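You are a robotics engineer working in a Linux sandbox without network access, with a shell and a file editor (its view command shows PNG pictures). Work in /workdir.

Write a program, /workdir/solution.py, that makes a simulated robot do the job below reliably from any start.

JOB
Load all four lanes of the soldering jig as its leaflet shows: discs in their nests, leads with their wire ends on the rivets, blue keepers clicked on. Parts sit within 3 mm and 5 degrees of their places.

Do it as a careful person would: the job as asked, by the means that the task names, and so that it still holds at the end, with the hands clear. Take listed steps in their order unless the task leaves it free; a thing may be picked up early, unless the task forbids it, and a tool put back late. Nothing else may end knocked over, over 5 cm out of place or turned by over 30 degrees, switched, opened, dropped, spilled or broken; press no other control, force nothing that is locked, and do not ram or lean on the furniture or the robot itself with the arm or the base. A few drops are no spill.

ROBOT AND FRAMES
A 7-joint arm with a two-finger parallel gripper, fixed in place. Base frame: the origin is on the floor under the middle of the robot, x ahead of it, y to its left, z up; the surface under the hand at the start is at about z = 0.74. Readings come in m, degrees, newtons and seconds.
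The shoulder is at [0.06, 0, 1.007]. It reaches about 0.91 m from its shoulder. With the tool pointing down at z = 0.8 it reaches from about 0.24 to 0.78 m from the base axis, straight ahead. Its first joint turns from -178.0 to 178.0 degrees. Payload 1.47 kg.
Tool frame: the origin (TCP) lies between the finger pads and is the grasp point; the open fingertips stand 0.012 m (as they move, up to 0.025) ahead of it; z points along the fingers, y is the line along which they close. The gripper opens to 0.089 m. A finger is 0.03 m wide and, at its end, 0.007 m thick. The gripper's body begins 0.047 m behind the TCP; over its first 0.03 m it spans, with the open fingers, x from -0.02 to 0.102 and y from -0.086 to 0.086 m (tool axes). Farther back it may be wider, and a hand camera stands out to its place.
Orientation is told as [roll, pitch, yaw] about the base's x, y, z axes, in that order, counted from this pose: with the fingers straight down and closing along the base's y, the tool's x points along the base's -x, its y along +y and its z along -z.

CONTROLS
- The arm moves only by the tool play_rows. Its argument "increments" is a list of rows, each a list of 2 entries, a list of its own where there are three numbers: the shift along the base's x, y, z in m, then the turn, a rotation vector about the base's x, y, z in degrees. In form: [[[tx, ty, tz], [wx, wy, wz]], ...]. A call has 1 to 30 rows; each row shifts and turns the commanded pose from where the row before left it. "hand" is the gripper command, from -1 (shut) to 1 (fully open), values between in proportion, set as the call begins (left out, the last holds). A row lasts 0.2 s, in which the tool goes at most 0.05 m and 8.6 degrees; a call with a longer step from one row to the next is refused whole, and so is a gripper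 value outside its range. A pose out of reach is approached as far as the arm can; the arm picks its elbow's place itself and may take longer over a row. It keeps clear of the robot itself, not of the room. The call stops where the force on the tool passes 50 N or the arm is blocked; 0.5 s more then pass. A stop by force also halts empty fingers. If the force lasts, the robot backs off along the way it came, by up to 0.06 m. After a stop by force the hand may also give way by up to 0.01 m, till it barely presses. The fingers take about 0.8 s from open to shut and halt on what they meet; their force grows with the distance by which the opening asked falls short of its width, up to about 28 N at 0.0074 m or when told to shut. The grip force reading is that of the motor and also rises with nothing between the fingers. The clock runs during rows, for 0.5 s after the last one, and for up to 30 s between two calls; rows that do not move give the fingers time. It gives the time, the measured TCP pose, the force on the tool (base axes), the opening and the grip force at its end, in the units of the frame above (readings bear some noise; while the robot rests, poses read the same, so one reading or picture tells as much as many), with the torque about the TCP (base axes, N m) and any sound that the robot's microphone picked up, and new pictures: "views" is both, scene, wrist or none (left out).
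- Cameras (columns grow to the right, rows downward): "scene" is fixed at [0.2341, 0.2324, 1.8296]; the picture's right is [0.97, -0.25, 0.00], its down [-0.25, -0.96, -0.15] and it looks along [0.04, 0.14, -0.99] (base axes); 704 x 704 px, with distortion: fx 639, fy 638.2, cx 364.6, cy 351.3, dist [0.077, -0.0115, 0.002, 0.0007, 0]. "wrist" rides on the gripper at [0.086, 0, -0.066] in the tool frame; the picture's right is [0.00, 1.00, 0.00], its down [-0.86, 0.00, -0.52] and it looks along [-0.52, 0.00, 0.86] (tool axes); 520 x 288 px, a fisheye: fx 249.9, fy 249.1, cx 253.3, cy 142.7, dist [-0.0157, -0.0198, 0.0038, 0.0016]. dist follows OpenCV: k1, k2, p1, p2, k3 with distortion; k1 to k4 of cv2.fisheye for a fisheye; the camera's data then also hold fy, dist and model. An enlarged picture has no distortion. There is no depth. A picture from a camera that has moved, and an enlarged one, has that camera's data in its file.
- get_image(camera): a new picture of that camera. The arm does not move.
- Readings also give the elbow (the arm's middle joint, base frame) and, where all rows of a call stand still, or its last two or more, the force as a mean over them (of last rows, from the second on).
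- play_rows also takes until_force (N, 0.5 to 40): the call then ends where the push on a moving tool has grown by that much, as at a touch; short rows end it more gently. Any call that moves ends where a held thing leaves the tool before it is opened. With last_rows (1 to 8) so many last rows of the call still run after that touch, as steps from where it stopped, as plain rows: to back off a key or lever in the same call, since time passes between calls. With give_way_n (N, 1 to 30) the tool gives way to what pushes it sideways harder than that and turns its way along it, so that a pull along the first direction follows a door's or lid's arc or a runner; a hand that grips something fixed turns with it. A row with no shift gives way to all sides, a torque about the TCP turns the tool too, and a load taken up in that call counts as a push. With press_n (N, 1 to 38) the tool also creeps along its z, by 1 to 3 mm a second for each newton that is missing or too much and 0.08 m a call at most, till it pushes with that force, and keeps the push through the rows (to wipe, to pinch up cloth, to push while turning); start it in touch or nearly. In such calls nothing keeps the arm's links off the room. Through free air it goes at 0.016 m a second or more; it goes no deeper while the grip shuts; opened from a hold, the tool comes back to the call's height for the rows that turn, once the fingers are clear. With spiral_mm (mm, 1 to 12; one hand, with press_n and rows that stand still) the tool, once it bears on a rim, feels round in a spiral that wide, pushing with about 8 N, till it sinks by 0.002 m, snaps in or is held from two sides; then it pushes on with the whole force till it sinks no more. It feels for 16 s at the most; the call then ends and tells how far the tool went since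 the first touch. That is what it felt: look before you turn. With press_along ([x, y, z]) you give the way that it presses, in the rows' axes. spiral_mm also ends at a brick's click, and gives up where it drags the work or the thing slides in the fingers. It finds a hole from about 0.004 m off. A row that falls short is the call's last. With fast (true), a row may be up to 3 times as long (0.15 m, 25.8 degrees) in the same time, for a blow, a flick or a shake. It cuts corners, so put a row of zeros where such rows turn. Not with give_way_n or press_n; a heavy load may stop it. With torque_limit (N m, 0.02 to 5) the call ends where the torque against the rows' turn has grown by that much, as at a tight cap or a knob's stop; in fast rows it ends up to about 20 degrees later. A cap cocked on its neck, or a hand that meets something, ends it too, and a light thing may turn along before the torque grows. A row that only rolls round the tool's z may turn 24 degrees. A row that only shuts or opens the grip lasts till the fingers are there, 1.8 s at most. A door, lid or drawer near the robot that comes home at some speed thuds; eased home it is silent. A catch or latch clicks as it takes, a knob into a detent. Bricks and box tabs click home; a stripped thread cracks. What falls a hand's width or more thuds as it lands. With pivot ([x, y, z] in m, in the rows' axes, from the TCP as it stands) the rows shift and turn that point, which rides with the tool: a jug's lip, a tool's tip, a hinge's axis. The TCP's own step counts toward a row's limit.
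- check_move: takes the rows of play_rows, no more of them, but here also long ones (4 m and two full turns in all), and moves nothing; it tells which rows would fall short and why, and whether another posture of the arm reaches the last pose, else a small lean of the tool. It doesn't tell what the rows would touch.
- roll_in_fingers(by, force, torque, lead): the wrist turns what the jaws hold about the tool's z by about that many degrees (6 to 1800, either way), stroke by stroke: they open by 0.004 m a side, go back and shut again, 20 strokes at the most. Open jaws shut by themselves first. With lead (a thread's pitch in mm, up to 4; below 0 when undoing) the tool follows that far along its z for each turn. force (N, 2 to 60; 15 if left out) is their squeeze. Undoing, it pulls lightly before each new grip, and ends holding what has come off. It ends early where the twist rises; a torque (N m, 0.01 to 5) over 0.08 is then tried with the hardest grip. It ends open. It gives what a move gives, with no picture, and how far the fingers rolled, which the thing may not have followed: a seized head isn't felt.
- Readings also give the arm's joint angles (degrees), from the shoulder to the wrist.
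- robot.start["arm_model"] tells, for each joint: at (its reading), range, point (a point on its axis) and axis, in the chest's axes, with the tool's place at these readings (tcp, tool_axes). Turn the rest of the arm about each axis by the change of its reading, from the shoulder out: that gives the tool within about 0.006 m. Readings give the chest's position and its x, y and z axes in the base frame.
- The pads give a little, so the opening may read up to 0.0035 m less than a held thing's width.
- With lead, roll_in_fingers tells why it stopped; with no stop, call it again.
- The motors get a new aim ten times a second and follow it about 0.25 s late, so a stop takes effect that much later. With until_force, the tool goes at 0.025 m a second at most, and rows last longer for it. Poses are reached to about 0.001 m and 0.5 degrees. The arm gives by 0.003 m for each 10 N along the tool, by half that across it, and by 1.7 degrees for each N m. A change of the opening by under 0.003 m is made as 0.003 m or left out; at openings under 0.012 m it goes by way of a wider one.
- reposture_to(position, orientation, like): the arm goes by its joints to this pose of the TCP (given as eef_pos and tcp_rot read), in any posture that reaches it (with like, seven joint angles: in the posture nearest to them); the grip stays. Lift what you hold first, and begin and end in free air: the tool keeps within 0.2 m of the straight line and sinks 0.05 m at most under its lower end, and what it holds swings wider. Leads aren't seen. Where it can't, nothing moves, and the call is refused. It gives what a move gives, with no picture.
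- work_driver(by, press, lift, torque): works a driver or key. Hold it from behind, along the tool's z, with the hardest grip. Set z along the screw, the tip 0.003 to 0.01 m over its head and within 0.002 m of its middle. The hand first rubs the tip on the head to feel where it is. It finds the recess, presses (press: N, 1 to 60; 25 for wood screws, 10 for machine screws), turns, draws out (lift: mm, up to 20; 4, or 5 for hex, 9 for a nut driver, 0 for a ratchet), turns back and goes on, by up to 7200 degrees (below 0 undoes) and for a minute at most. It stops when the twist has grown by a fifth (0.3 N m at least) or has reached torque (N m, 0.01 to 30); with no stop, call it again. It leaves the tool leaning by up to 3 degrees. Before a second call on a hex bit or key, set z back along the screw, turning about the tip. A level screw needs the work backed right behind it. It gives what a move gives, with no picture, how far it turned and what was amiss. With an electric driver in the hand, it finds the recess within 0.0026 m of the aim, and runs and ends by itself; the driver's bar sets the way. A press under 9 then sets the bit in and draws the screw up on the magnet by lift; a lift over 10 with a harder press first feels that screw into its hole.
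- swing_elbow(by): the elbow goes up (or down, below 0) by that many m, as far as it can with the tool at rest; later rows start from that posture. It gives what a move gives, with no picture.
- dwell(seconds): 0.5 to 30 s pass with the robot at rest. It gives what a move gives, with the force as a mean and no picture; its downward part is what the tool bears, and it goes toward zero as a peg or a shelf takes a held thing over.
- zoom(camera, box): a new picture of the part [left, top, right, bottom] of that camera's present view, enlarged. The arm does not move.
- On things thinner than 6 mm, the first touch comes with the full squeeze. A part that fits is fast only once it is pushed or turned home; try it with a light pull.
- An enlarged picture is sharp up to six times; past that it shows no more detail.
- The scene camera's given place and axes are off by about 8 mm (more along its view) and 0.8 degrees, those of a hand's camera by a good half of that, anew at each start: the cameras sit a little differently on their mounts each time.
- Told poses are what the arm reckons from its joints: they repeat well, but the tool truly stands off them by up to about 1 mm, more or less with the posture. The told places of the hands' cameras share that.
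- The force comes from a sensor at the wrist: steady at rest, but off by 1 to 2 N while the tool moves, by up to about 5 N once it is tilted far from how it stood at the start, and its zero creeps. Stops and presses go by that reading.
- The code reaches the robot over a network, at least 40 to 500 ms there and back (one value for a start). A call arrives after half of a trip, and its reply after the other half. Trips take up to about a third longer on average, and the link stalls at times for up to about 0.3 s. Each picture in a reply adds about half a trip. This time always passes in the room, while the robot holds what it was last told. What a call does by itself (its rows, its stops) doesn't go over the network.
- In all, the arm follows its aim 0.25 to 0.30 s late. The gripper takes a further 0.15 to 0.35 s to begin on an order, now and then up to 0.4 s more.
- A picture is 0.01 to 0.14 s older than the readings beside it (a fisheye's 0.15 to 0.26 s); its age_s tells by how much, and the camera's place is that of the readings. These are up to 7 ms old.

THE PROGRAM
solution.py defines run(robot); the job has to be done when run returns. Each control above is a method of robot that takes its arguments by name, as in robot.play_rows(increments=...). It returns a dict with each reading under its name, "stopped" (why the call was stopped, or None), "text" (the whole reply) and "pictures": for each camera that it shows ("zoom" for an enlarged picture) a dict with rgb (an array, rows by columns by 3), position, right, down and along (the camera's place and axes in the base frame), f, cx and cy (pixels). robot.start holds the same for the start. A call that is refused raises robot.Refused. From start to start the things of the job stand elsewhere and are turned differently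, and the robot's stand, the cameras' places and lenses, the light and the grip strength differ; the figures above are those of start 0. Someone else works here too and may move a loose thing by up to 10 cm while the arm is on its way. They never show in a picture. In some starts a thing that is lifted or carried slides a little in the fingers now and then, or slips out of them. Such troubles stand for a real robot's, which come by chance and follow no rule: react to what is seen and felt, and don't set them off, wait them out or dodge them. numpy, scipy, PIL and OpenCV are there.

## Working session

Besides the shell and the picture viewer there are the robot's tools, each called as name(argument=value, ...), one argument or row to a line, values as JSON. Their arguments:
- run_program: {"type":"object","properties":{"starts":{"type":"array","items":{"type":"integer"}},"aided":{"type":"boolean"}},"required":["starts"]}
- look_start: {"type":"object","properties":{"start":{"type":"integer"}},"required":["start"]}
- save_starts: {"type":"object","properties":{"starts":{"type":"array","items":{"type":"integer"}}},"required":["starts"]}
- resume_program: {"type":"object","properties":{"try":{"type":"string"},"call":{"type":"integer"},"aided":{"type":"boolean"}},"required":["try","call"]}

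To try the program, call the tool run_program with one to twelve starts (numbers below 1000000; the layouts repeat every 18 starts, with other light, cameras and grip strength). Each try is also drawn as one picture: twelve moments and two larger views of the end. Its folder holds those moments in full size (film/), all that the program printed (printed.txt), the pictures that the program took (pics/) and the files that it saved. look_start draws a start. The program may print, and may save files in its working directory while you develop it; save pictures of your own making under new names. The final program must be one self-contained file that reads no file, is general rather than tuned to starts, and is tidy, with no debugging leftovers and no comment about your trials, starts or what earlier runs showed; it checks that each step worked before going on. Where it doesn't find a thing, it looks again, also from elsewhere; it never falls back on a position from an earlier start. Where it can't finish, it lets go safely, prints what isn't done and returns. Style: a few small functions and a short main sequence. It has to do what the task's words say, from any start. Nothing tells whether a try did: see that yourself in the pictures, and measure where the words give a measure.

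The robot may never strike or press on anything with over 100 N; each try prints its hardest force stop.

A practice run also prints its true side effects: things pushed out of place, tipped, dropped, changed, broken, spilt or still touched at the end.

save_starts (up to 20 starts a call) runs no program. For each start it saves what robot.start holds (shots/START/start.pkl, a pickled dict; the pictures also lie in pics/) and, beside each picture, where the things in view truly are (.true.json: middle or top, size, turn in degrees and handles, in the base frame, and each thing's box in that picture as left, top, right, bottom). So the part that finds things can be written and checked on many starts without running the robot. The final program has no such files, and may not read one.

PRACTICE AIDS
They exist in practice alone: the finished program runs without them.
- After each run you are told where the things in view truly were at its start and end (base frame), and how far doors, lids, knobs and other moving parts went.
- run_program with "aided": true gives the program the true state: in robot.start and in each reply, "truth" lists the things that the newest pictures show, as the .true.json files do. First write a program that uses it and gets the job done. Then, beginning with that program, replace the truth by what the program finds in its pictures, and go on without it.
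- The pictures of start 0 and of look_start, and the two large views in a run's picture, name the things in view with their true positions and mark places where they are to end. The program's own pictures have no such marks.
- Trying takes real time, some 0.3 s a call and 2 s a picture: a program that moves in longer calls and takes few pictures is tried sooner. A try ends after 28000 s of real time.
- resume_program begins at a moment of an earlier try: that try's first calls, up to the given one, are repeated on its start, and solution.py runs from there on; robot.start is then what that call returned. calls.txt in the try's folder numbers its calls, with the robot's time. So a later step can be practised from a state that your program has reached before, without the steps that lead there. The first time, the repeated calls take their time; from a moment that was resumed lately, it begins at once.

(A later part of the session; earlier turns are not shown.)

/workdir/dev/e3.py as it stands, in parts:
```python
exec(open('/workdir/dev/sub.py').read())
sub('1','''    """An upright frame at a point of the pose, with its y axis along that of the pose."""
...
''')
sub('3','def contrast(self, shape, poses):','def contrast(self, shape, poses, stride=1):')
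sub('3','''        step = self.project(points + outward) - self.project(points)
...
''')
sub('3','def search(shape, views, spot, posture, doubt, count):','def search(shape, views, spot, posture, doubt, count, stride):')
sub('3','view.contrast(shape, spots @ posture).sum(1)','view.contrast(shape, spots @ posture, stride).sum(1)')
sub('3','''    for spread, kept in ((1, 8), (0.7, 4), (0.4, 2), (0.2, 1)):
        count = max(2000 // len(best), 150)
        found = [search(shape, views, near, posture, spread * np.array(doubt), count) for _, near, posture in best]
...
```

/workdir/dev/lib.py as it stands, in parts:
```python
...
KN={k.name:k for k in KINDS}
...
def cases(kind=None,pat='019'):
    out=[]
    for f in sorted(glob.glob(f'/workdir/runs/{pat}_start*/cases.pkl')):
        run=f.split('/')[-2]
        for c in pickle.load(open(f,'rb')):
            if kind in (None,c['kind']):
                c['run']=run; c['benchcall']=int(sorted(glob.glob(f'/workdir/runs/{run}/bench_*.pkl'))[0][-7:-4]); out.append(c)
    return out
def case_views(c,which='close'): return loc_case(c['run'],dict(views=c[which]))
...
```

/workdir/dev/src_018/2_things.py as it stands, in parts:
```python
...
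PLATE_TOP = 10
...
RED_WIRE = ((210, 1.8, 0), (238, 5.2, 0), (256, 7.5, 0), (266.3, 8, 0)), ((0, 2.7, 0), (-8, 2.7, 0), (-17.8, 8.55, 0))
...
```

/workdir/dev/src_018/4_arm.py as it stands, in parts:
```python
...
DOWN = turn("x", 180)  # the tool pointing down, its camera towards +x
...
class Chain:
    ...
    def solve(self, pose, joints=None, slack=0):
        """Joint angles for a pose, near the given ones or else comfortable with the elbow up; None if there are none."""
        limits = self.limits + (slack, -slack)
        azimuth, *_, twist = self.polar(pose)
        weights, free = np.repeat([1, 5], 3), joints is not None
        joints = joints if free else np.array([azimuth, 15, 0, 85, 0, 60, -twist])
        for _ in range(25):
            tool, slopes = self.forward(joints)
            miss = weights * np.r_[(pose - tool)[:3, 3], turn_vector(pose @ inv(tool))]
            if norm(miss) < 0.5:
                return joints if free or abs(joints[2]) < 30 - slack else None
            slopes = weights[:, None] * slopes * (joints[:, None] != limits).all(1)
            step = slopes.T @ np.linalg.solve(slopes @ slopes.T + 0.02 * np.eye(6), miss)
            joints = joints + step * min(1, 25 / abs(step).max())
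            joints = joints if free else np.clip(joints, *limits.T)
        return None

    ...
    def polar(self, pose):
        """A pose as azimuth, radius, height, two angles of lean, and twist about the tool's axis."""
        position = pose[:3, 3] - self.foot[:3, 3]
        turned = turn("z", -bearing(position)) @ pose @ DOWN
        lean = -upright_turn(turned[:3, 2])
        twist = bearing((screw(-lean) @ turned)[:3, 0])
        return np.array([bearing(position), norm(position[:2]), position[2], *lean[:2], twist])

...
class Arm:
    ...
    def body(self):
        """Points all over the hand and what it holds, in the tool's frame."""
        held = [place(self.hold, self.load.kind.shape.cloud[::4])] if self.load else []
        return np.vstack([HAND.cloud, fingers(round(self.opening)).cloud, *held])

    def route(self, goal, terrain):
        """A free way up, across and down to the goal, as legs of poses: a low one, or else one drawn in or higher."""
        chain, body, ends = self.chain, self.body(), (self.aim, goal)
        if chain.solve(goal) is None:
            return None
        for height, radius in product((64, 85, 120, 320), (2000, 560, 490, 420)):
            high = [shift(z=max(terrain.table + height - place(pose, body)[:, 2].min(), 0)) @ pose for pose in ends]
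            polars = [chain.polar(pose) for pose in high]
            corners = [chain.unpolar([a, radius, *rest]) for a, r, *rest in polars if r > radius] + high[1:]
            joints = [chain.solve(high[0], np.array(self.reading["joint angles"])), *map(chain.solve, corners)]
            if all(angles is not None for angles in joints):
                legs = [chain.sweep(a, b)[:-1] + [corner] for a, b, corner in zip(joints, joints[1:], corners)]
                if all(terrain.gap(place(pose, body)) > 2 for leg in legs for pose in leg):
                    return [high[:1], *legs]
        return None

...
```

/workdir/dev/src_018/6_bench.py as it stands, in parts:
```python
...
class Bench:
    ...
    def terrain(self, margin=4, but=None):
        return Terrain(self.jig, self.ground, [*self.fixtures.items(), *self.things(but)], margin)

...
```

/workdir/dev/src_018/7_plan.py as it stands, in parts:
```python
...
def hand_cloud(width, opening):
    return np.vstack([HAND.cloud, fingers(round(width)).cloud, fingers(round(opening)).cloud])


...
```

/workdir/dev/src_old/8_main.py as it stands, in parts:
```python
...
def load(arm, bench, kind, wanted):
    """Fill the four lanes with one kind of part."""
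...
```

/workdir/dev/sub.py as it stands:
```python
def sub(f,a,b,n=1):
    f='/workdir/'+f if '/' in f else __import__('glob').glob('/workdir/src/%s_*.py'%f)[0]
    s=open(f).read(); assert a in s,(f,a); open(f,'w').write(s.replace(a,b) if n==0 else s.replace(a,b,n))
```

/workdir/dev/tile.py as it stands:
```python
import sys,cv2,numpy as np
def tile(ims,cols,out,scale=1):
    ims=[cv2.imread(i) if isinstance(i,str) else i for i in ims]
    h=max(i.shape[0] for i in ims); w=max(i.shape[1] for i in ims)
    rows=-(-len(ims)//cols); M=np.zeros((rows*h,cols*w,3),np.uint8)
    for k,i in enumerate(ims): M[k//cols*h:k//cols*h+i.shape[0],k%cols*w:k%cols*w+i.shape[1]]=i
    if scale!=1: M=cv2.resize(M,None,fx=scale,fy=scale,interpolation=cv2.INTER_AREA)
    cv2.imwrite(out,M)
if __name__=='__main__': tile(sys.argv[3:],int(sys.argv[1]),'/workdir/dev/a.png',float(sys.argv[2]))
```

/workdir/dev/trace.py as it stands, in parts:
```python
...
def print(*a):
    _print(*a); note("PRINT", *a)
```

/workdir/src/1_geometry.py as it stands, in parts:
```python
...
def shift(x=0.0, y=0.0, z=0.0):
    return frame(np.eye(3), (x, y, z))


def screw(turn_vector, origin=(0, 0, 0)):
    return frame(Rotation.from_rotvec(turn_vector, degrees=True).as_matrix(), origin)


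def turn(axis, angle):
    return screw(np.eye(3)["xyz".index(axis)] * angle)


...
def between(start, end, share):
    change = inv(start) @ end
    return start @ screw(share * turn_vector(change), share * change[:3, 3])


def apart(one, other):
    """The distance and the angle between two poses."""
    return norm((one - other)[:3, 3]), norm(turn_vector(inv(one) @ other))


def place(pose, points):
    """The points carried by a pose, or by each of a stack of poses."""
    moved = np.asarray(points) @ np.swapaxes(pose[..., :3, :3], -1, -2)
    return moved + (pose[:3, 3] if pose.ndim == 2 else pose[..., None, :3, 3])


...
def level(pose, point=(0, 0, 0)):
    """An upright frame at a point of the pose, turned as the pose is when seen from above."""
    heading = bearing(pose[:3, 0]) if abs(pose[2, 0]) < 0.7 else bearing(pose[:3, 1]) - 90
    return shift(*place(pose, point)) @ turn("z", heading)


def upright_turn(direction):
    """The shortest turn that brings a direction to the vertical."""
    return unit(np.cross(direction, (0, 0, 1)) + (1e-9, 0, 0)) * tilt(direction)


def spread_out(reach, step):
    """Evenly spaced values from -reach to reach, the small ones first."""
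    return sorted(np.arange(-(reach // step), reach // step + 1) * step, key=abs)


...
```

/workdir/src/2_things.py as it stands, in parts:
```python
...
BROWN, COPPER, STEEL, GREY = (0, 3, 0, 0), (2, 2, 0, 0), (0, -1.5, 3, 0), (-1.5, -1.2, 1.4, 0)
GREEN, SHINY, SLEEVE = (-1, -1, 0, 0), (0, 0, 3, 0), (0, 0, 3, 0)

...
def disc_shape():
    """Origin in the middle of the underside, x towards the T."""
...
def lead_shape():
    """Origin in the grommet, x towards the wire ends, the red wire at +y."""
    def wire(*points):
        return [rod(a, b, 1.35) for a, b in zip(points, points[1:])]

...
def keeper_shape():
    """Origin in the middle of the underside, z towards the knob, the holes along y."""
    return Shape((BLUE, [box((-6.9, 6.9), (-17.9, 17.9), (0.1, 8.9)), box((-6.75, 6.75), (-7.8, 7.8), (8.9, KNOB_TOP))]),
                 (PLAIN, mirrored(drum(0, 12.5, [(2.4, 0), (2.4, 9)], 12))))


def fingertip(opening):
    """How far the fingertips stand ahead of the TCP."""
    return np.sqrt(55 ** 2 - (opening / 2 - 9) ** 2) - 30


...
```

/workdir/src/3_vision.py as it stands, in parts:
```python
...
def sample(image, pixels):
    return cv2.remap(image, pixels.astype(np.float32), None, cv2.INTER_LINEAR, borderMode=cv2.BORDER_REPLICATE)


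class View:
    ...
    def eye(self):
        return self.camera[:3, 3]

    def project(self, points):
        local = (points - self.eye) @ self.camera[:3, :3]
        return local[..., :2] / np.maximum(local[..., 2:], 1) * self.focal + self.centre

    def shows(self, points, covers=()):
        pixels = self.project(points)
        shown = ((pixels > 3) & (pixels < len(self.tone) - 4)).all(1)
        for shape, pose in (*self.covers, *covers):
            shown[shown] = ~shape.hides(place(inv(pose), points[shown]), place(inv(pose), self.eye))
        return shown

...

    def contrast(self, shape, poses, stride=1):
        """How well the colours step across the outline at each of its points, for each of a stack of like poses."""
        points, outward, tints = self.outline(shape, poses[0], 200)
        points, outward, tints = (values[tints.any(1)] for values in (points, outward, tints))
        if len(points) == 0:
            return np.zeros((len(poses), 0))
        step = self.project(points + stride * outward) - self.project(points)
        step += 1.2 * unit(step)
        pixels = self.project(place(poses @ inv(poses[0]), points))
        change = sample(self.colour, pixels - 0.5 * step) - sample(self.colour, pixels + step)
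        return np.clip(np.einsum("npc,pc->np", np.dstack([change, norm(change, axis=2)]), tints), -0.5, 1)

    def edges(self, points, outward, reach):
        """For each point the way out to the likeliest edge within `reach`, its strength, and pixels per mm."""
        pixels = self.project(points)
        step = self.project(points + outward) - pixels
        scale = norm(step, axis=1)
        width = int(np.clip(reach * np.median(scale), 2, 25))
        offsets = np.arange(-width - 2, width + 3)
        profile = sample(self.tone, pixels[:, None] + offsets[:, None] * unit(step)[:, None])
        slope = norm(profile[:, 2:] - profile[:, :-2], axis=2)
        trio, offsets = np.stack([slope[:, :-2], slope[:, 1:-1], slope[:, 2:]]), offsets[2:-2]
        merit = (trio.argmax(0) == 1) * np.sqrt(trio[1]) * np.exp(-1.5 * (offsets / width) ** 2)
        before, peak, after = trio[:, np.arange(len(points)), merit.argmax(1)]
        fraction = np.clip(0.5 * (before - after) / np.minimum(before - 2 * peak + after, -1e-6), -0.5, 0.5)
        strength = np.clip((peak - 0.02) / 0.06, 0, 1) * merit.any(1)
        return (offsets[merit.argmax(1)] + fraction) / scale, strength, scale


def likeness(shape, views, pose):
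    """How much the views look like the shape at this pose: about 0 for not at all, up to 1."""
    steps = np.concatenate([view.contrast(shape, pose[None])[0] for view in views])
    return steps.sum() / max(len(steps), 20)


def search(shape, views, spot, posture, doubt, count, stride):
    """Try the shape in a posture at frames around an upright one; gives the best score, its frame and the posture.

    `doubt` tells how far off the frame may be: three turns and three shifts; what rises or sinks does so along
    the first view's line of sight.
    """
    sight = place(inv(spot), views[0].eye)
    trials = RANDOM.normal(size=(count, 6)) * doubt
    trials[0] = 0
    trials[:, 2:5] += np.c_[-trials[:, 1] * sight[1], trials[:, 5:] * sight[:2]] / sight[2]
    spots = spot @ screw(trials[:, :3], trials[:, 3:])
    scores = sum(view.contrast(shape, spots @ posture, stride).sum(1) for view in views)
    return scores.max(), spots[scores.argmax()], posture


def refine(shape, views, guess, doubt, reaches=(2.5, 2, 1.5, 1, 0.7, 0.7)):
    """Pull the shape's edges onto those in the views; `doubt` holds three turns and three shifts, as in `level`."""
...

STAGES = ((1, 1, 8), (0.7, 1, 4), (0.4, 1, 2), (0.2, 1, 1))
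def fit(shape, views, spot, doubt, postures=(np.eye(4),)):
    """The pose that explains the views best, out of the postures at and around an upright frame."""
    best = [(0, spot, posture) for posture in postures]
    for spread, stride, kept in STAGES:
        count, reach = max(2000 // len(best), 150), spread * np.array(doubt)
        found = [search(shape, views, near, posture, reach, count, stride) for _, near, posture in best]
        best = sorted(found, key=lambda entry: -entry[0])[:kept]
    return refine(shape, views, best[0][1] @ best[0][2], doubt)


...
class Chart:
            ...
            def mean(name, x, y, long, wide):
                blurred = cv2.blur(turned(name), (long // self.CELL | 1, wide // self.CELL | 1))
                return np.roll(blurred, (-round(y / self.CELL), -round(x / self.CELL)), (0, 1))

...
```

```bash
cd /workdir; export OMP_NUM_THREADS=1 OPENBLAS_NUM_THREADS=1; cat > dev/r6.py <<'EOF'
exec(open('/workdir/dev/lib.py').read())
def ups(n): 
    z=np.linspace(1,-1,n); a=np.arange(n)*2.39996; return np.c_[np.sqrt(1-z*z)*np.cos(a),np.sqrt(1-z*z)*np.sin(a),z]
name=sys.argv[1]; k=KN[name]; C=cases(name); refs=pickle.load(open(f'/workdir/dev/refs_{name}.pkl','rb'))
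def err(p,r): 
    e=[(norm(place(p-q,k.heart)),apart(p,q)[1]) for q in ([r,r@turn('z',180)] if k is KEEPER else [r])]; return min(e,key=lambda x:x[1])
H=shift(*np.negative(k.heart))
W=[turn('z',y)@screw(upright_turn(u))@H for u in ups(40) for y in range(0,360,30) if k is DISC or u[0]>=-0.1]
rng=np.random.default_rng(1); S0=STAGES
for i,(c,r) in enumerate(zip(C,refs)):
    V=case_views(c)[:2]; spot=shift(*place(r,k.heart)+rng.normal(size=3)*(3,3,6))
    STAGES=S0; t=time.time(); p=fit(k.shape,V,spot,k.doubt,[q@H for q in k.postures]); t1=time.time()
    STAGES=((1,1,24),(0.7,1,8),(0.4,1,3),(0.2,1,1))
    w=fit(k.shape,V,level(p,k.heart),(9,9,9,2,2,6),W)
    print(i,'t%3d'%c['truth']['tilt'],'ref %.2f | usual %.2f e%4.1f a%3.0f %.1fs| wide %.2f e%4.1f a%3.0f %.1fs'%(likeness(k.shape,V,r),likeness(k.shape,V,p),*err(p,r),t1-t,likeness(k.shape,V,w),*err(w,r),time.time()-t1),'BAD' if err(w,r)[1]>10 else '')
EOF
(python3 dev/r6.py disc > /tmp/d.txt &  python3 dev/r6.py keeper > /tmp/k.txt; wait); cat /tmp/d.txt /tmp/k.txt
```

```text
0 t 38 ref 0.57 | usual 0.38 e 1.3 a 34 0.6s| wide 0.57 e 0.1 a  0 4.7s 
1 t154 ref 0.39 | usual 0.37 e 4.7 a167 0.5s| wide 0.56 e 1.3 a  1 4.8s 
2 t154 ref 0.52 | usual 0.37 e 7.6 a180 0.6s| wide 0.49 e 1.4 a  0 4.9s 
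3 t 16 ref 0.60 | usual 0.56 e 0.3 a  3 0.5s| wide 0.61 e 0.6 a  1 4.8s 
4 t  0 ref 0.70 | usual 0.70 e 0.2 a  0 0.5s| wide 0.69 e 0.2 a  1 4.9s 
5 t 88 ref 0.59 | usual 0.16 e 5.3 a167 0.6s| wide 0.59 e 0.4 a  1 4.2s 
6 t  0 ref 0.59 | usual 0.59 e 0.2 a  0 0.3s| wide 0.59 e 0.2 a  0 2.5s 
7 t154 ref 0.56 | usual 0.34 e 4.0 a177 0.3s| wide 0.60 e 0.7 a  1 2.5s 
8 t  8 ref 0.57 | usual 0.34 e 3.3 a 90 0.3s| wide 0.59 e 2.1 a  1 2.5s 
9 t  0 ref 0.76 | usual 0.77 e 0.3 a  0 0.3s| wide 0.77 e 0.3 a  0 2.5s 
10 t154 ref 0.55 | usual 0.40 e 2.4 a179 0.3s| wide 0.56 e 1.3 a 39 2.5s BAD
11 t  0 ref 0.63 | usual 0.63 e 0.7 a  1 0.3s| wide 0.62 e 0.7 a  0 2.5s 
12 t  0 ref 0.55 | usual 0.54 e 0.7 a  0 0.3s| wide 0.56 e 0.7 a  0 2.5s 
13 t  0 ref 0.56 | usual 0.62 e 0.5 a  3 0.3s| wide 0.63 e 0.5 a  2 2.5s 
14 t  0 ref 0.54 | usual 0.53 e 0.1 a  1 0.5s| wide 0.54 e 0.0 a  0 5.0s 
15 t  0 ref 0.64 | usual 0.66 e 0.2 a  1 0.5s| wide 0.66 e 0.2 a  1 4.7s 
16 t  0 ref 0.55 | usual 0.67 e 0.8 a  1 0.5s| wide 0.67 e 0.8 a  1 4.7s 
17 t  0 ref 0.63 | usual 0.63 e 0.0 a  0 0.6s| wide 0.63 e 0.0 a  0 4.9s 
18 t171 ref 0.48 | usual 0.29 e 1.9 a175 0.6s| wide 0.48 e 0.2 a  0 4.6s 
19 t  0 ref 0.76 | usual 0.76 e 1.1 a  1 0.5s| wide 0.76 e 1.1 a  1 4.7s 
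20 t172 ref 0.33 | usual 0.31 e 1.3 a175 0.5s| wide 0.48 e 0.2 a180 4.3s BAD
21 t  0 ref 0.68 | usual 0.68 e 0.4 a  0 0.3s| wide 0.68 e 0.4 a  0 3.1s 
22 t171 ref 0.59 | usual 0.36 e 3.4 a177 0.5s| wide 0.57 e 0.5 a  2 4.0s 
23 t  0 ref 0.61 | usual 0.60 e 0.6 a  1 0.5s| wide 0.61 e 0.6 a  0 3.9s 
24 t154 ref 0.61 | usual 0.36 e 2.8 a178 0.4s| wide 0.60 e 0.9 a  1 3.3s 
25 t154 ref 0.51 | usual 0.39 e 2.2 a178 0.4s| wide 0.50 e 0.8 a  0 2.7s 
26 t  0 ref 0.65 | usual 0.65 e 0.4 a  1 0.3s| wide 0.65 e 0.4 a  1 2.5s 
27 t  0 ref 0.69 | usual 0.67 e 1.0 a  3 0.3s| wide 0.71 e 1.1 a  1 2.5s 
0 t 90 ref 0.60 | usual 0.74 e 1.3 a  2 0.5s| wide 0.74 e 1.3 a  2 2.3s 
1 t 90 ref 0.63 | usual 0.75 e 1.0 a  3 0.5s| wide 0.77 e 1.0 a  4 2.3s 
2 t 90 ref 0.55 | usual 0.84 e 1.8 a  1 0.5s| wide 0.84 e 1.8 a  1 2.3s 
3 t  0 ref 0.74 | usual 0.77 e 0.8 a  1 0.5s| wide 0.77 e 0.8 a  1 1.5s 
4 t  0 ref 0.77 | usual 0.82 e 2.4 a  1 0.3s| wide 0.82 e 2.3 a  1 1.2s 
5 t 90 ref 0.77 | usual 0.78 e 0.4 a  0 0.3s| wide 0.78 e 0.4 a  0 1.3s 
6 t 90 ref 0.73 | usual 0.73 e 0.2 a  1 0.2s| wide 0.73 e 0.2 a  1 1.2s 
7 t 90 ref 0.74 | usual 0.73 e 0.2 a  0 0.3s| wide 0.73 e 0.2 a  0 1.2s 
8 t 90 ref 0.84 | usual 0.84 e 0.4 a  0 0.2s| wide 0.84 e 0.4 a  0 1.2s 
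9 t  0 ref 0.75 | usual 0.75 e 1.3 a  1 0.3s| wide 0.75 e 1.3 a  1 1.1s 
10 t 90 ref 0.73 | usual 0.71 e 1.3 a  2 0.2s| wide 0.75 e 1.3 a  2 1.2s 
11 t 90 ref 0.59 | usual 0.56 e 1.9 a  2 0.3s| wide 0.56 e 1.9 a  2 1.2s 
12 t 90 ref 0.86 | usual 0.80 e 0.9 a  6 0.2s| wide 0.86 e 0.4 a  1 1.2s 
13 t130 ref 0.80 | usual 0.43 e 1.7 a132 0.3s| wide 0.82 e 0.2 a  1 1.2s 
14 t180 ref 0.83 | usual 0.62 e 6.9 a179 0.3s| wide 0.79 e 0.7 a  5 1.3s 
15 t130 ref 0.84 | usual 0.49 e 7.3 a127 0.3s| wide 0.85 e 0.0 a  0 1.2s 
16 t 90 ref 0.80 | usual 0.79 e 0.8 a  2 0.2s| wide 0.79 e 0.8 a  2 1.2s 
17 t 72 ref 0.72 | usual 0.41 e 5.6 a 45 0.2s| wide 0.71 e 0.7 a  1 1.2s 
18 t 90 ref 0.81 | usual 0.81 e 0.7 a  2 0.3s| wide 0.81 e 0.7 a  2 1.3s 
19 t  0 ref 0.71 | usual 0.70 e 1.0 a  0 0.3s| wide 0.69 e 1.0 a  0 1.2s 
20 t116 ref 0.83 | usual 0.41 e 1.1 a 51 0.2s| wide 0.83 e 0.3 a  1 1.2s 
```

```bash
cd /workdir; export OMP_NUM_THREADS=1 OPENBLAS_NUM_THREADS=1; cat > dev/r7.py <<'EOF'
exec(open('/workdir/dev/lib.py').read())
def ups(n): 
    z=np.linspace(1,-1,n); a=np.arange(n)*2.39996; return np.c_[np.sqrt(1-z*z)*np.cos(a),np.sqrt(1-z*z)*np.sin(a),z]
name='disc'; k=KN[name]; C=cases(name); refs=pickle.load(open(f'/workdir/dev/refs_{name}.pkl','rb'))
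def err(p,r): return norm(place(p-r,k.heart)),apart(p,r)[1]
H=shift(*np.negative(k.heart))
W=[turn('z',y)@screw(upright_turn(u))@H for u in ups(40) for y in range(0,360,30)]
S0=STAGES
for tint in eval(sys.argv[1]):
  k.shape.tints[-2:]=tint; rng=np.random.default_rng(1); out=[]
  for i,(c,r) in enumerate(zip(C,refs)):
    if c['truth']['tilt']<5: continue
    for V in (case_views(c)[:2],case_views(c)[-2:]):
      spot=shift(*place(r,k.heart)+rng.normal(size=3)*(3,3,6))
      STAGES=S0; p=fit(k.shape,V,spot,k.doubt,[q@H for q in k.postures])
      STAGES=((1,1,24),(0.7,1,8),(0.4,1,3),(0.2,1,1))
      w=fit(k.shape,V,level(p,k.heart),(9,9,9,2,2,6),W)
      out.append((i,likeness(k.shape,V,p),likeness(k.shape,V,w),*err(w,r)))
  out=np.array(out); print(tint,'usual max %.2f wide min %.2f mean %.2f'%(out[out[:,0]!=3,1].max(),out[:,2].min(),out[:,2].mean()),'bad',out[out[:,4]>10].tolist().__len__(),out[out[:,4]>10].round(2).tolist(),flush=True)
EOF
(python3 dev/r7.py "[(0,0,3,0),(0,0,0,3)]" > /tmp/d.txt &  python3 dev/r7.py "[(0,0,2,1.5),(0,0,1.5,3)]" > /tmp/k.txt; wait); cat /tmp/d.txt /tmp/k.txt
```

```text
(0, 0, 3, 0) usual max 0.61 wide min 0.33 mean 0.56 bad 4 [[2.0, 0.34, 0.34, 5.42, 179.16], [10.0, 0.41, 0.66, 0.92, 179.67], [22.0, 0.37, 0.65, 0.58, 170.26], [25.0, 0.39, 0.68, 1.85, 179.47]]
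(0, 0, 0, 3) usual max 0.85 wide min 0.48 mean 0.78 bad 3 [[5.0, 0.26, 0.63, 0.19, 17.62], [20.0, 0.44, 0.48, 21.13, 151.26], [25.0, 0.43, 0.56, 1.88, 178.75]]
(0, 0, 2, 1.5) usual max 0.81 wide min 0.46 mean 0.71 bad 2 [[2.0, 0.47, 0.51, 11.35, 128.77], [10.0, 0.49, 0.61, 0.07, 163.22]]
(0, 0, 1.5, 3) usual max 0.84 wide min 0.43 mean 0.79 bad 2 [[18.0, 0.39, 0.43, 18.9, 172.86], [20.0, 0.43, 0.47, 15.13, 147.97]]
```

```bash
cd /workdir; cat dev/q4.py dev/reloc.py dev/p1.py
```

```text
exec(open('/workdir/dev/lib.py').read())
from multiprocessing import Pool
def one(job):
    r,call=job
    a,b=bench_at(r,call); V=survey_views(r,call-1,a.mount,b.jig); old=b.parts
    for p in old:
        for y in LANES:
            for s in p.kind.seats:
                if apart(p.pose,b.jig@shift(y=y)@s)[0]<0.01: p.lane=y
    b.parts=[p for p in old if p.lane]; t=time.process_time(); take_stock(b,V)
    miss=[p.kind.name+str((inv(b.jig)@p.pose)[:3,3].astype(int)) for p in old if not any(q.kind is p.kind and norm(place(q.pose-p.pose,p.kind.heart))<12 for q in b.parts)]
    new=[p.kind.name+str((inv(b.jig)@p.pose)[:3,3].astype(int))+'%.2f'%likeness(p.kind.shape,V,p.pose) for p in b.parts if not any(q.kind is p.kind and norm(place(q.pose-p.pose,p.kind.heart))<12 for q in old)]
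    return f"{r} {call} {len(old)}->{len(b.parts)} {time.process_time()-t:.0f}s miss {miss} new {new}" if miss or new or call<40 else None
J=[(f.split('/')[1],int(f[-7:-4])) for f in sorted(glob.glob(f'runs/{sys.argv[1]}*/bench_*.pkl'))]
with Pool(2) as P:
    for o in P.imap(one,J):
        if o: print(o)
print(len(J))
exec(open('/workdir/dev/lib.py').read())
from multiprocessing import Pool
def one(r):
    out=[];st=[]
    for e in locs(r):
        if e['kind'] in sys.argv[2] and (e['exp'] or 'S' in sys.argv[2]):
            k=KN[e['kind']]; V=loc_case(r,e); p=locate(k,V,e['spot'],e['table'],*e['exp']); o=e['pose']
            mid=shift(*k.shape.middle)
            if p is None or o is None:
                if (p is None)!=(o is None): out.append(f"{r} {e['call']} {k.name} {'close' if e['exp'] else 'far'} old {o is not None} new {p is not None and round(float(likeness(k.shape,V,p)),2)}")
                continue
            d=apart(p@mid,o@mid); l=likeness(k.shape,V,p)
            st.append((k.name,bool(e['exp']),l,(redness(V,p)-redness(V,p@turn('x',180))) if k is LEAD else 0))
            if d[0]>(1.5 if e['exp'] else 4) or (d[1]>8 and not(k is KEEPER and d[1]>170)): out.append(f"{r} {e['call']} {k.name} {'close' if e['exp'] else 'far'} {(inv(o)@p)[:3,3]} {d[1]:.0f} like {l:.2f} was {likeness(k.shape,V,o):.2f}")
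    return out,st
R=sorted(x[5:] for x in glob.glob('runs/'+sys.argv[1]+'*'))
with Pool(4) as P: res=P.map(one,R)
for o,_ in res:
    for l in o: print(l)
S=sum((s for _,s in res),[])
for k in KN:
    for c in (True,False):
        v=np.array([s[2:] for s in S if s[:2]==(k,c)])
        if len(v): print(k,'close' if c else 'far',len(v),np.percentile(v[:,0],[0,5,50,100]),np.percentile(v[:,1],[0,5,50]))
exec(open('/workdir/dev/lib.py').read())
def desc(m,a,b):
    t=m.part.pose@m.grasp.pose; g=m.goal@m.grasp.pose
    return '%s%d c%.1f o%d lane %s pick %s put %s at %s tilt %d'%(m.part.kind.name,b.parts.index(m.part),m.grasp.cost,m.opening-m.grasp.width,m.lane,a.chain.polar(t).round().astype(int)[[1,3,4,5]],a.chain.polar(g).round().astype(int)[[1,3,4,5]],(inv(b.jig)@m.settled)[:2,3].astype(int),tilt(m.settled[:3,2]))
def dry(a,b,verbose=True):
    seq=''
    for kind in (DISC,LEAD,KEEPER):
        for i in range(10):
            if not b.empty_lanes(kind) or not b.loose(kind): break
            t=time.time()
            try: m=plan(a,b,kind,b.loose())
            except Trouble as e: print('   FAIL',e); break
            if verbose or (m.grasp.cost>1 ) or (m.lane is None and kind is not KEEPER) or time.time()-t>5: print('   %.1fs'%(time.time()-t),desc(m,a,b))
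            m.part.pose,m.part.lane=m.settled,m.lane
            seq+=m.part.kind.name[0].upper() if m.lane else m.part.kind.name[0]
    print('  ',seq)
if __name__=='__main__':
  for n in map(int,sys.argv[2:]):
    print(n); dry(*bench_of(n),sys.argv[1]=='v')
```

```bash
cd /workdir; cp -r src dev/src_019; python3 - <<'EOF'
exec(open('/workdir/dev/sub.py').read())
sub('2','GREEN, SHINY, SLEEVE = (-1, -1, 0, 0), (0, 0, 3, 0), (0, 0, 3, 0)','GREEN, SHINY, SLEEVE = (-1, -1, 0, 0), (0, 0, 1.5, 2.5), (0, 0, 3, 0)')
sub('3','def contrast(self, shape, poses, stride=1):','def contrast(self, shape, poses):')
sub('3','self.project(points + stride * outward)','self.project(points + outward)')
sub('3','def search(shape, views, spot, posture, doubt, count, stride):','def search(shape, views, spot, posture, doubt, count):')
sub('3','spots @ posture, stride)','spots @ posture)')
sub('3','''STAGES = ((1, 1, 8), (0.7, 1, 4), (0.4, 1, 2), (0.2, 1, 1))
''','')
sub('3','''    for spread, stride, kept in STAGES:
''','''    for spread, kept in ((1, 8), (0.7, 4), (0.4, 2), (0.2, 1)):
''')
sub('3','''reach, count, stride) for _, near, posture in best]
        best = sorted(found, key=lambda entry: -entry[0])[:kept]''','''reach, count) for _, near, posture in best]
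        best = sorted(found, key=lambda entry: -entry[0])[:max(kept, kept * len(postures) // 160)]''')

sub('4','''        weights, free = np.repeat([1, 5], 3), joints is not None
''','''        weights, free = np.repeat([1, 5], 3), joints is not None
        forearm = place(pose, (0, 0, -300)) - self.points[1]
        if not free and forearm[2] < 50 and norm(forearm[:2]) < 260:
            return None
''')
sub('4','''        chain, body, ends = self.chain, self.body(), (self.aim, goal)
        if chain.solve(goal) is None:
            return None
        for height, radius in product((64, 85, 120, 320), (2000, 560, 490, 420)):
            high = [shift(z=max(terrain.table + height - place(pose, body)[:, 2].min(), 0)) @ pose for pose in ends]
            polars = [chain.polar(pose) for pose in high]
''','''        chain, body, ends = self.chain, self.body(), (self.aim, goal)

        def raised(pose, height):
            return shift(z=max(terrain.table + height - place(pose, body)[:, 2].min(), 0)) @ pose

        if chain.solve(goal) is None:
            return None
        for height, radius in product((64, 85, 120, 200, 320), (2000, 560, 490, 420)):
            polars = [chain.polar(raised(pose, height)) for pose in ends]
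            high = [raised(pose, min(height, 100) if polar[1] > radius else height) for pose, polar in zip(ends, polars)]
''')
EOF
cat > src/5_kinds.py <<'EOF'
# ---------------------------------------------------------------- the kinds of part

FIT_FOR_LANES = 2.1  # dearer grasps serve only to move a part aside
ROLL = 24  # how far an upturned lead is rolled to bring it back over


@dataclass(eq=False)
class Grasp:
    pose: np.ndarray  # of the tool, in the part's frame
    width: float
    cost: float


@dataclass(eq=False)
class Kind:
    name: str
    shape: Shape
    template: tuple  # the arguments with which the chart finds it
    heart: tuple  # the point that the template marks
    focus: tuple  # the point to look at from close by
    usual: tuple  # how far its pose may be off the template's, and the ways it usually lies
    tumbled: tuple  # the same after a fall
    slide: tuple  # how far it may have slid in the fingers
    steady: tuple  # how far it may seem to be off in the fingers if it has not slid
    stances: list  # the ways it can be set down, the best first
    tipping: float  # let go at this tilt off a stance, it falls into that stance
    seats: list  # its poses in a lane
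    tolerance: float  # how far off its seat it may seem to be
    leeway: tuple  # from where to where its seat is felt for, along and across the lane
    catch: float  # from how far off the seat takes it in
    grasps: list


@dataclass(eq=False)
class Part:
    kind: Kind
    pose: np.ndarray
    lane: float = None  # set once it is known to sit there
    tries: int = 0

    @property
    def points(self):
        return place(self.pose, self.kind.shape.cloud)


def grasps(pinch, width, depths, leans=(0,), rolls=(0,), offset=0, cost=0, sides=(0, 180)):
    """Grasps that close along the pinch's y axis and lean towards its x axis, with the camera on either side.

    The fingertips reach past the pinch by one of the depths; the first of each choice is the best.
    """
    return [Grasp(pinch @ turn("y", -lean) @ turn("x", roll) @ DOWN @ shift(-offset, 0, depth - fingertip(width))
                  @ turn("z", side), width,
                  cost + min(abs(lean - leans[0]) / 20 + abs(roll) / 5, 3) + side / 150 + (depths[0] - depth) / 4)
            for depth, lean, roll, side in product(depths, leans, rolls, sides)]


def all_round(shape, pinch, width, depths, step, offsets):
    """Grasps from any side of the pinch's y axis, in which the fingers meet no wider piece of the part."""
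    def shuts(grasp):
        x, y, z = place(inv(grasp.pose), shape.cloud).T
        return not ((abs(x) < 16) & (abs(y) > width / 2 + 0.6) & (z < fingertip(width) + 1)).any()

    return [grasp for lean, offset in product(range(0, 360, step), offsets)
            for grasp in grasps(pinch, width, depths, [lean], offset=offset, cost=3 + abs(offset) / 20) if shuts(grasp)]


def turns(axis, step, stop=360):
    return [turn(axis, angle) for angle in range(0, stop, step)]


def any_way_up(count=40):
    """Postures that are evenly spread over all there are."""
    ups = [turn("z", 137.5 * k)[:3, 0] * np.sqrt(1 - z * z) + (0, 0, z) for k, z in enumerate(np.linspace(1, -1, count))]
    return [heading @ screw(upright_turn(up)) for heading, up in product(turns("z", 30), ups)]


def disc_kind():
    shape, bar, rim = disc_shape(), shift(18.4, 0, 19.3), shift(z=5)
    holds = all_round(shape, rim, 25.6, [3, 2], 8, spread_out(12, 4)) + all_round(shape, bar, 28, [2.5], 15, (0, 11, -11))
    for heading in turns("z", 20, 180)[1:]:
        holds += all_round(shape, rim @ heading, 25.6, [2.5], 20, (0, 11, -11))
    for offset, cost in ((-3, 0), (9, 2.2)):
        holds += grasps(bar, 28, [4.5], [27 + lean for lean in spread_out(180, 13)], spread_out(22, 11), offset, cost)
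    return Kind("disc", shape, template=(disc_score, 45, 16), heart=(0, 0, 4), focus=(6, 0, 8),
                usual=((2, 2, 7, 2.5, 2.5, 8), turns("z", 20)), tumbled=((9, 9, 9, 2, 2, 6), any_way_up()),
                slide=(2, 4, 1, 1.5, 0.7, 1.5), steady=(0, 0, 1, 1, 1, 1),
                stances=[np.eye(4), turn("y", -154.6)], tipping=72, seats=[shift(85, 0, 22)],
                tolerance=2.2, leeway=((-3.2, -2.5), (1.8, 2.5)), catch=1.5, grasps=holds)


def lead_kind():
    holds = grasps(shift(-24), 23.5, [4.5, 3], [0], spread_out(28, 14), cost=2.5)
    for x in (80, 65, 95, 50, 110, 125, 35, 140, 160, 25, 195):
        cost = abs(x - 78) / 40
        holds += grasps(shift(x), 9.2, [4.5, 3], [0], spread_out(180, 14), cost=cost)
        for end, roll in product((0, 180), spread_out(180, 14)):
            pinch = shift(x) @ turn("x", roll) @ turn("z", end)
            holds += grasps(pinch, 9.2, [3.5, 2], [15, 28], offset=-11, cost=cost + 1.5 + min(abs(roll) / 5, 3))
    for end in (0, 180):
        holds += grasps(shift(-24) @ turn("z", end), 23.5, [3.5, 2], [15, 28], spread_out(14, 14), -11, 4)
    tumbles = [end @ turn("y", pitch) @ roll for end, pitch, roll in product(turns("z", 180), (-7, 0, 7), turns("x", 30))]
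    return Kind("lead", lead_shape(), template=(lead_score, 2, 7, 200), heart=(105, 0, 0), focus=(40, 0, 0),
                usual=((0, 4, 0.8, 7, 2, 12), [np.eye(4)]), tumbled=((10, 3, 1, 6, 2, 9), tumbles),
                slide=(0, 2, 0.4, 0, 0.5, 0.4), steady=(0, 0, 1, 0, 1, 0),
                stances=[turn("y", 1.7), turn("y", 1.5) @ turn("x", 180)], tipping=60, seats=[shift(-185, 0, 30)],
                tolerance=2.5, leeway=((-5, 0), (5, 0)), catch=0.9, grasps=holds)


def keeper_kind():
    shape, lying, holds = keeper_shape(), turn("y", 90), []
    for offset, cost in ((-12, 0), (-14, 0.4)):
        holds += grasps(shift(z=15) @ lying @ turn("z", 180), 15.8, [5.3, 4], offset=offset, cost=cost)
    for end in turns("z", 180):
        holds += grasps(shift(z=16) @ end, 15.8, [4.5], [0, 15, 28], offset=7, sides=[0])
    for pinch, width, depths in ((shift(z=15), 15.8, [4.5]), (shift(z=4.5), 35.8, [2.5, 0]),
                                 (shift(z=10) @ turn("z", 90), 13.8, [3, -3]),
                                 (shift(z=10.4) @ turn("x", 90), 20.8, [2.5, -1])):
        holds += all_round(shape, pinch, width, depths, 15, spread_out(12, 6))
    usual = [heading @ inv(lying) for heading in turns("z", 20)] + turns("z", 20, 180)
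    return Kind("keeper", shape, template=(keeper_score, 360, 6), heart=(0, 0, 8), focus=(0, 0, 8),
                usual=((2, 2, 7, 2.5, 2.5, 8), usual), tumbled=((9, 9, 9, 2, 2, 6), any_way_up()),
                slide=(1, 3, 1, 1.5, 0.7, 1.5), steady=(0, 0, 1, 1, 1, 1),
                stances=[np.eye(4), lying, inv(lying), *(turn("x", angle) for angle in (180, 130, -130))], tipping=28,
                seats=[shift(z=35) @ end for end in turns("z", 180)],
                tolerance=3.5, leeway=((-1.5, -1.5), (1.5, 1.5)), catch=1.4, grasps=holds)


KINDS = DISC, LEAD, KEEPER = disc_kind(), lead_kind(), keeper_kind()


def lowered(kind, pose, height):
    """The pose raised or lowered until the part touches this height."""
    return shift(z=height - place(pose, kind.shape.corners)[:, 2].min()) @ pose


def squared(kind, pose):
    """The pose turned about the part's heart into the nearest of its stances."""
    up = max((pose[:3, :3] @ stance[2, :3] for stance in kind.stances), key=lambda direction: direction[2])
    heart = shift(*place(pose, kind.heart))
    return heart @ screw(upright_turn(up)) @ inv(heart) @ pose


def redness(views, pose):
    """How red the views are along the red wire of a lead at this pose."""
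    points = place(pose, np.vstack([np.linspace(a, b, 8) for wire in RED_WIRE for a, b in zip(wire, wire[1:])]))
    reds = [sample(view.colour, view.project(points)[None])[0, view.shows(points), 1] for view in views]
    return np.concatenate([[0], *reds]).mean()


def locate(kind, views, spot, table, expected=None):
    """The likeliest pose of a part near an upright frame, and its likeness; one that is expected may lie any way up."""
    def merit(candidate):
        return likeness(kind.shape, views, candidate) * (place(candidate, kind.heart)[2] > table - 3)

    def sought(near, doubt, postures):
        return fit(kind.shape, views, near, doubt, np.array(postures) @ shift(*np.negative(kind.heart)))

    pose = sought(spot, *kind.usual)
    if expected is not None:
        pose = max(refine(kind.shape, views, expected, kind.usual[0]), pose, key=merit)
        for share in (1, 0, 1):
            if merit(pose) < 0.68:
                other = sought(between(spot, level(pose, kind.heart), share), *kind.tumbled)
                pose = other if merit(other) > merit(pose) + 0.05 else pose
    flat = lowered(kind, squared(kind, pose), table)
    flat = shift(z=PLATE_TOP if (pose - flat)[2, 3] > PLATE_TOP / 2 else 0) @ flat
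    if abs(place(flat - pose, kind.shape.corners)).max() < 5:
        pose = refine(kind.shape, views, flat, (0, 0, 3, 2, 2, 0), (1.5, 1, 0.7))
    if kind is LEAD:
        pose = max(pose, pose @ turn("x", 180), key=lambda either: redness(views, either) + 0.02 * either[2, 2])
    return pose, merit(pose)


EOF
export OMP_NUM_THREADS=1 OPENBLAS_NUM_THREADS=1; time python3 -c "
exec(open('/workdir/dev/lib.py').read())
print([len(k.grasps) for k in KINDS], len(hand_cloud(16,30)))
for a in (0,180):
  for p in np.arange(1,2.3,.1):
    c=place(turn('y',p)@turn('x',a),LEAD.shape.corners); print(a,'%.1f %.2f %.2f'%(p,c[c[:,0]<50,2].min(),c[c[:,0]>50,2].min()),end='; ')
"
```

```text
[1872, 5568, 1476] 4647
0 1.0 -10.11 -8.17; 0 1.1 -10.12 -8.54; 0 1.2 -10.12 -8.91; 0 1.3 -10.12 -9.27; 0 1.4 -10.12 -9.64; 0 1.5 -10.12 -10.01; 0 1.6 -10.12 -10.37; 0 1.7 -10.12 -10.74; 0 1.8 -10.12 -11.11; 0 1.9 -10.12 -11.47; 0 2.0 -10.13 -11.84; 0 2.1 -10.13 -12.21; 0 2.2 -10.13 -12.57; 180 1.0 -10.11 -8.17; 180 1.1 -10.12 -8.54; 180 1.2 -10.12 -8.91; 180 1.3 -10.12 -9.27; 180 1.4 -10.12 -9.64; 180 1.5 -10.12 -10.01; 180 1.6 -10.12 -10.37; 180 1.7 -10.12 -10.74; 180 1.8 -10.12 -11.11; 180 1.9 -10.12 -11.47; 180 2.0 -10.13 -11.84; 180 2.1 -10.13 -12.21; 180 2.2 -10.13 -12.57; 
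real	0m2.382s
user	0m2.037s
sys	0m0.100s
```

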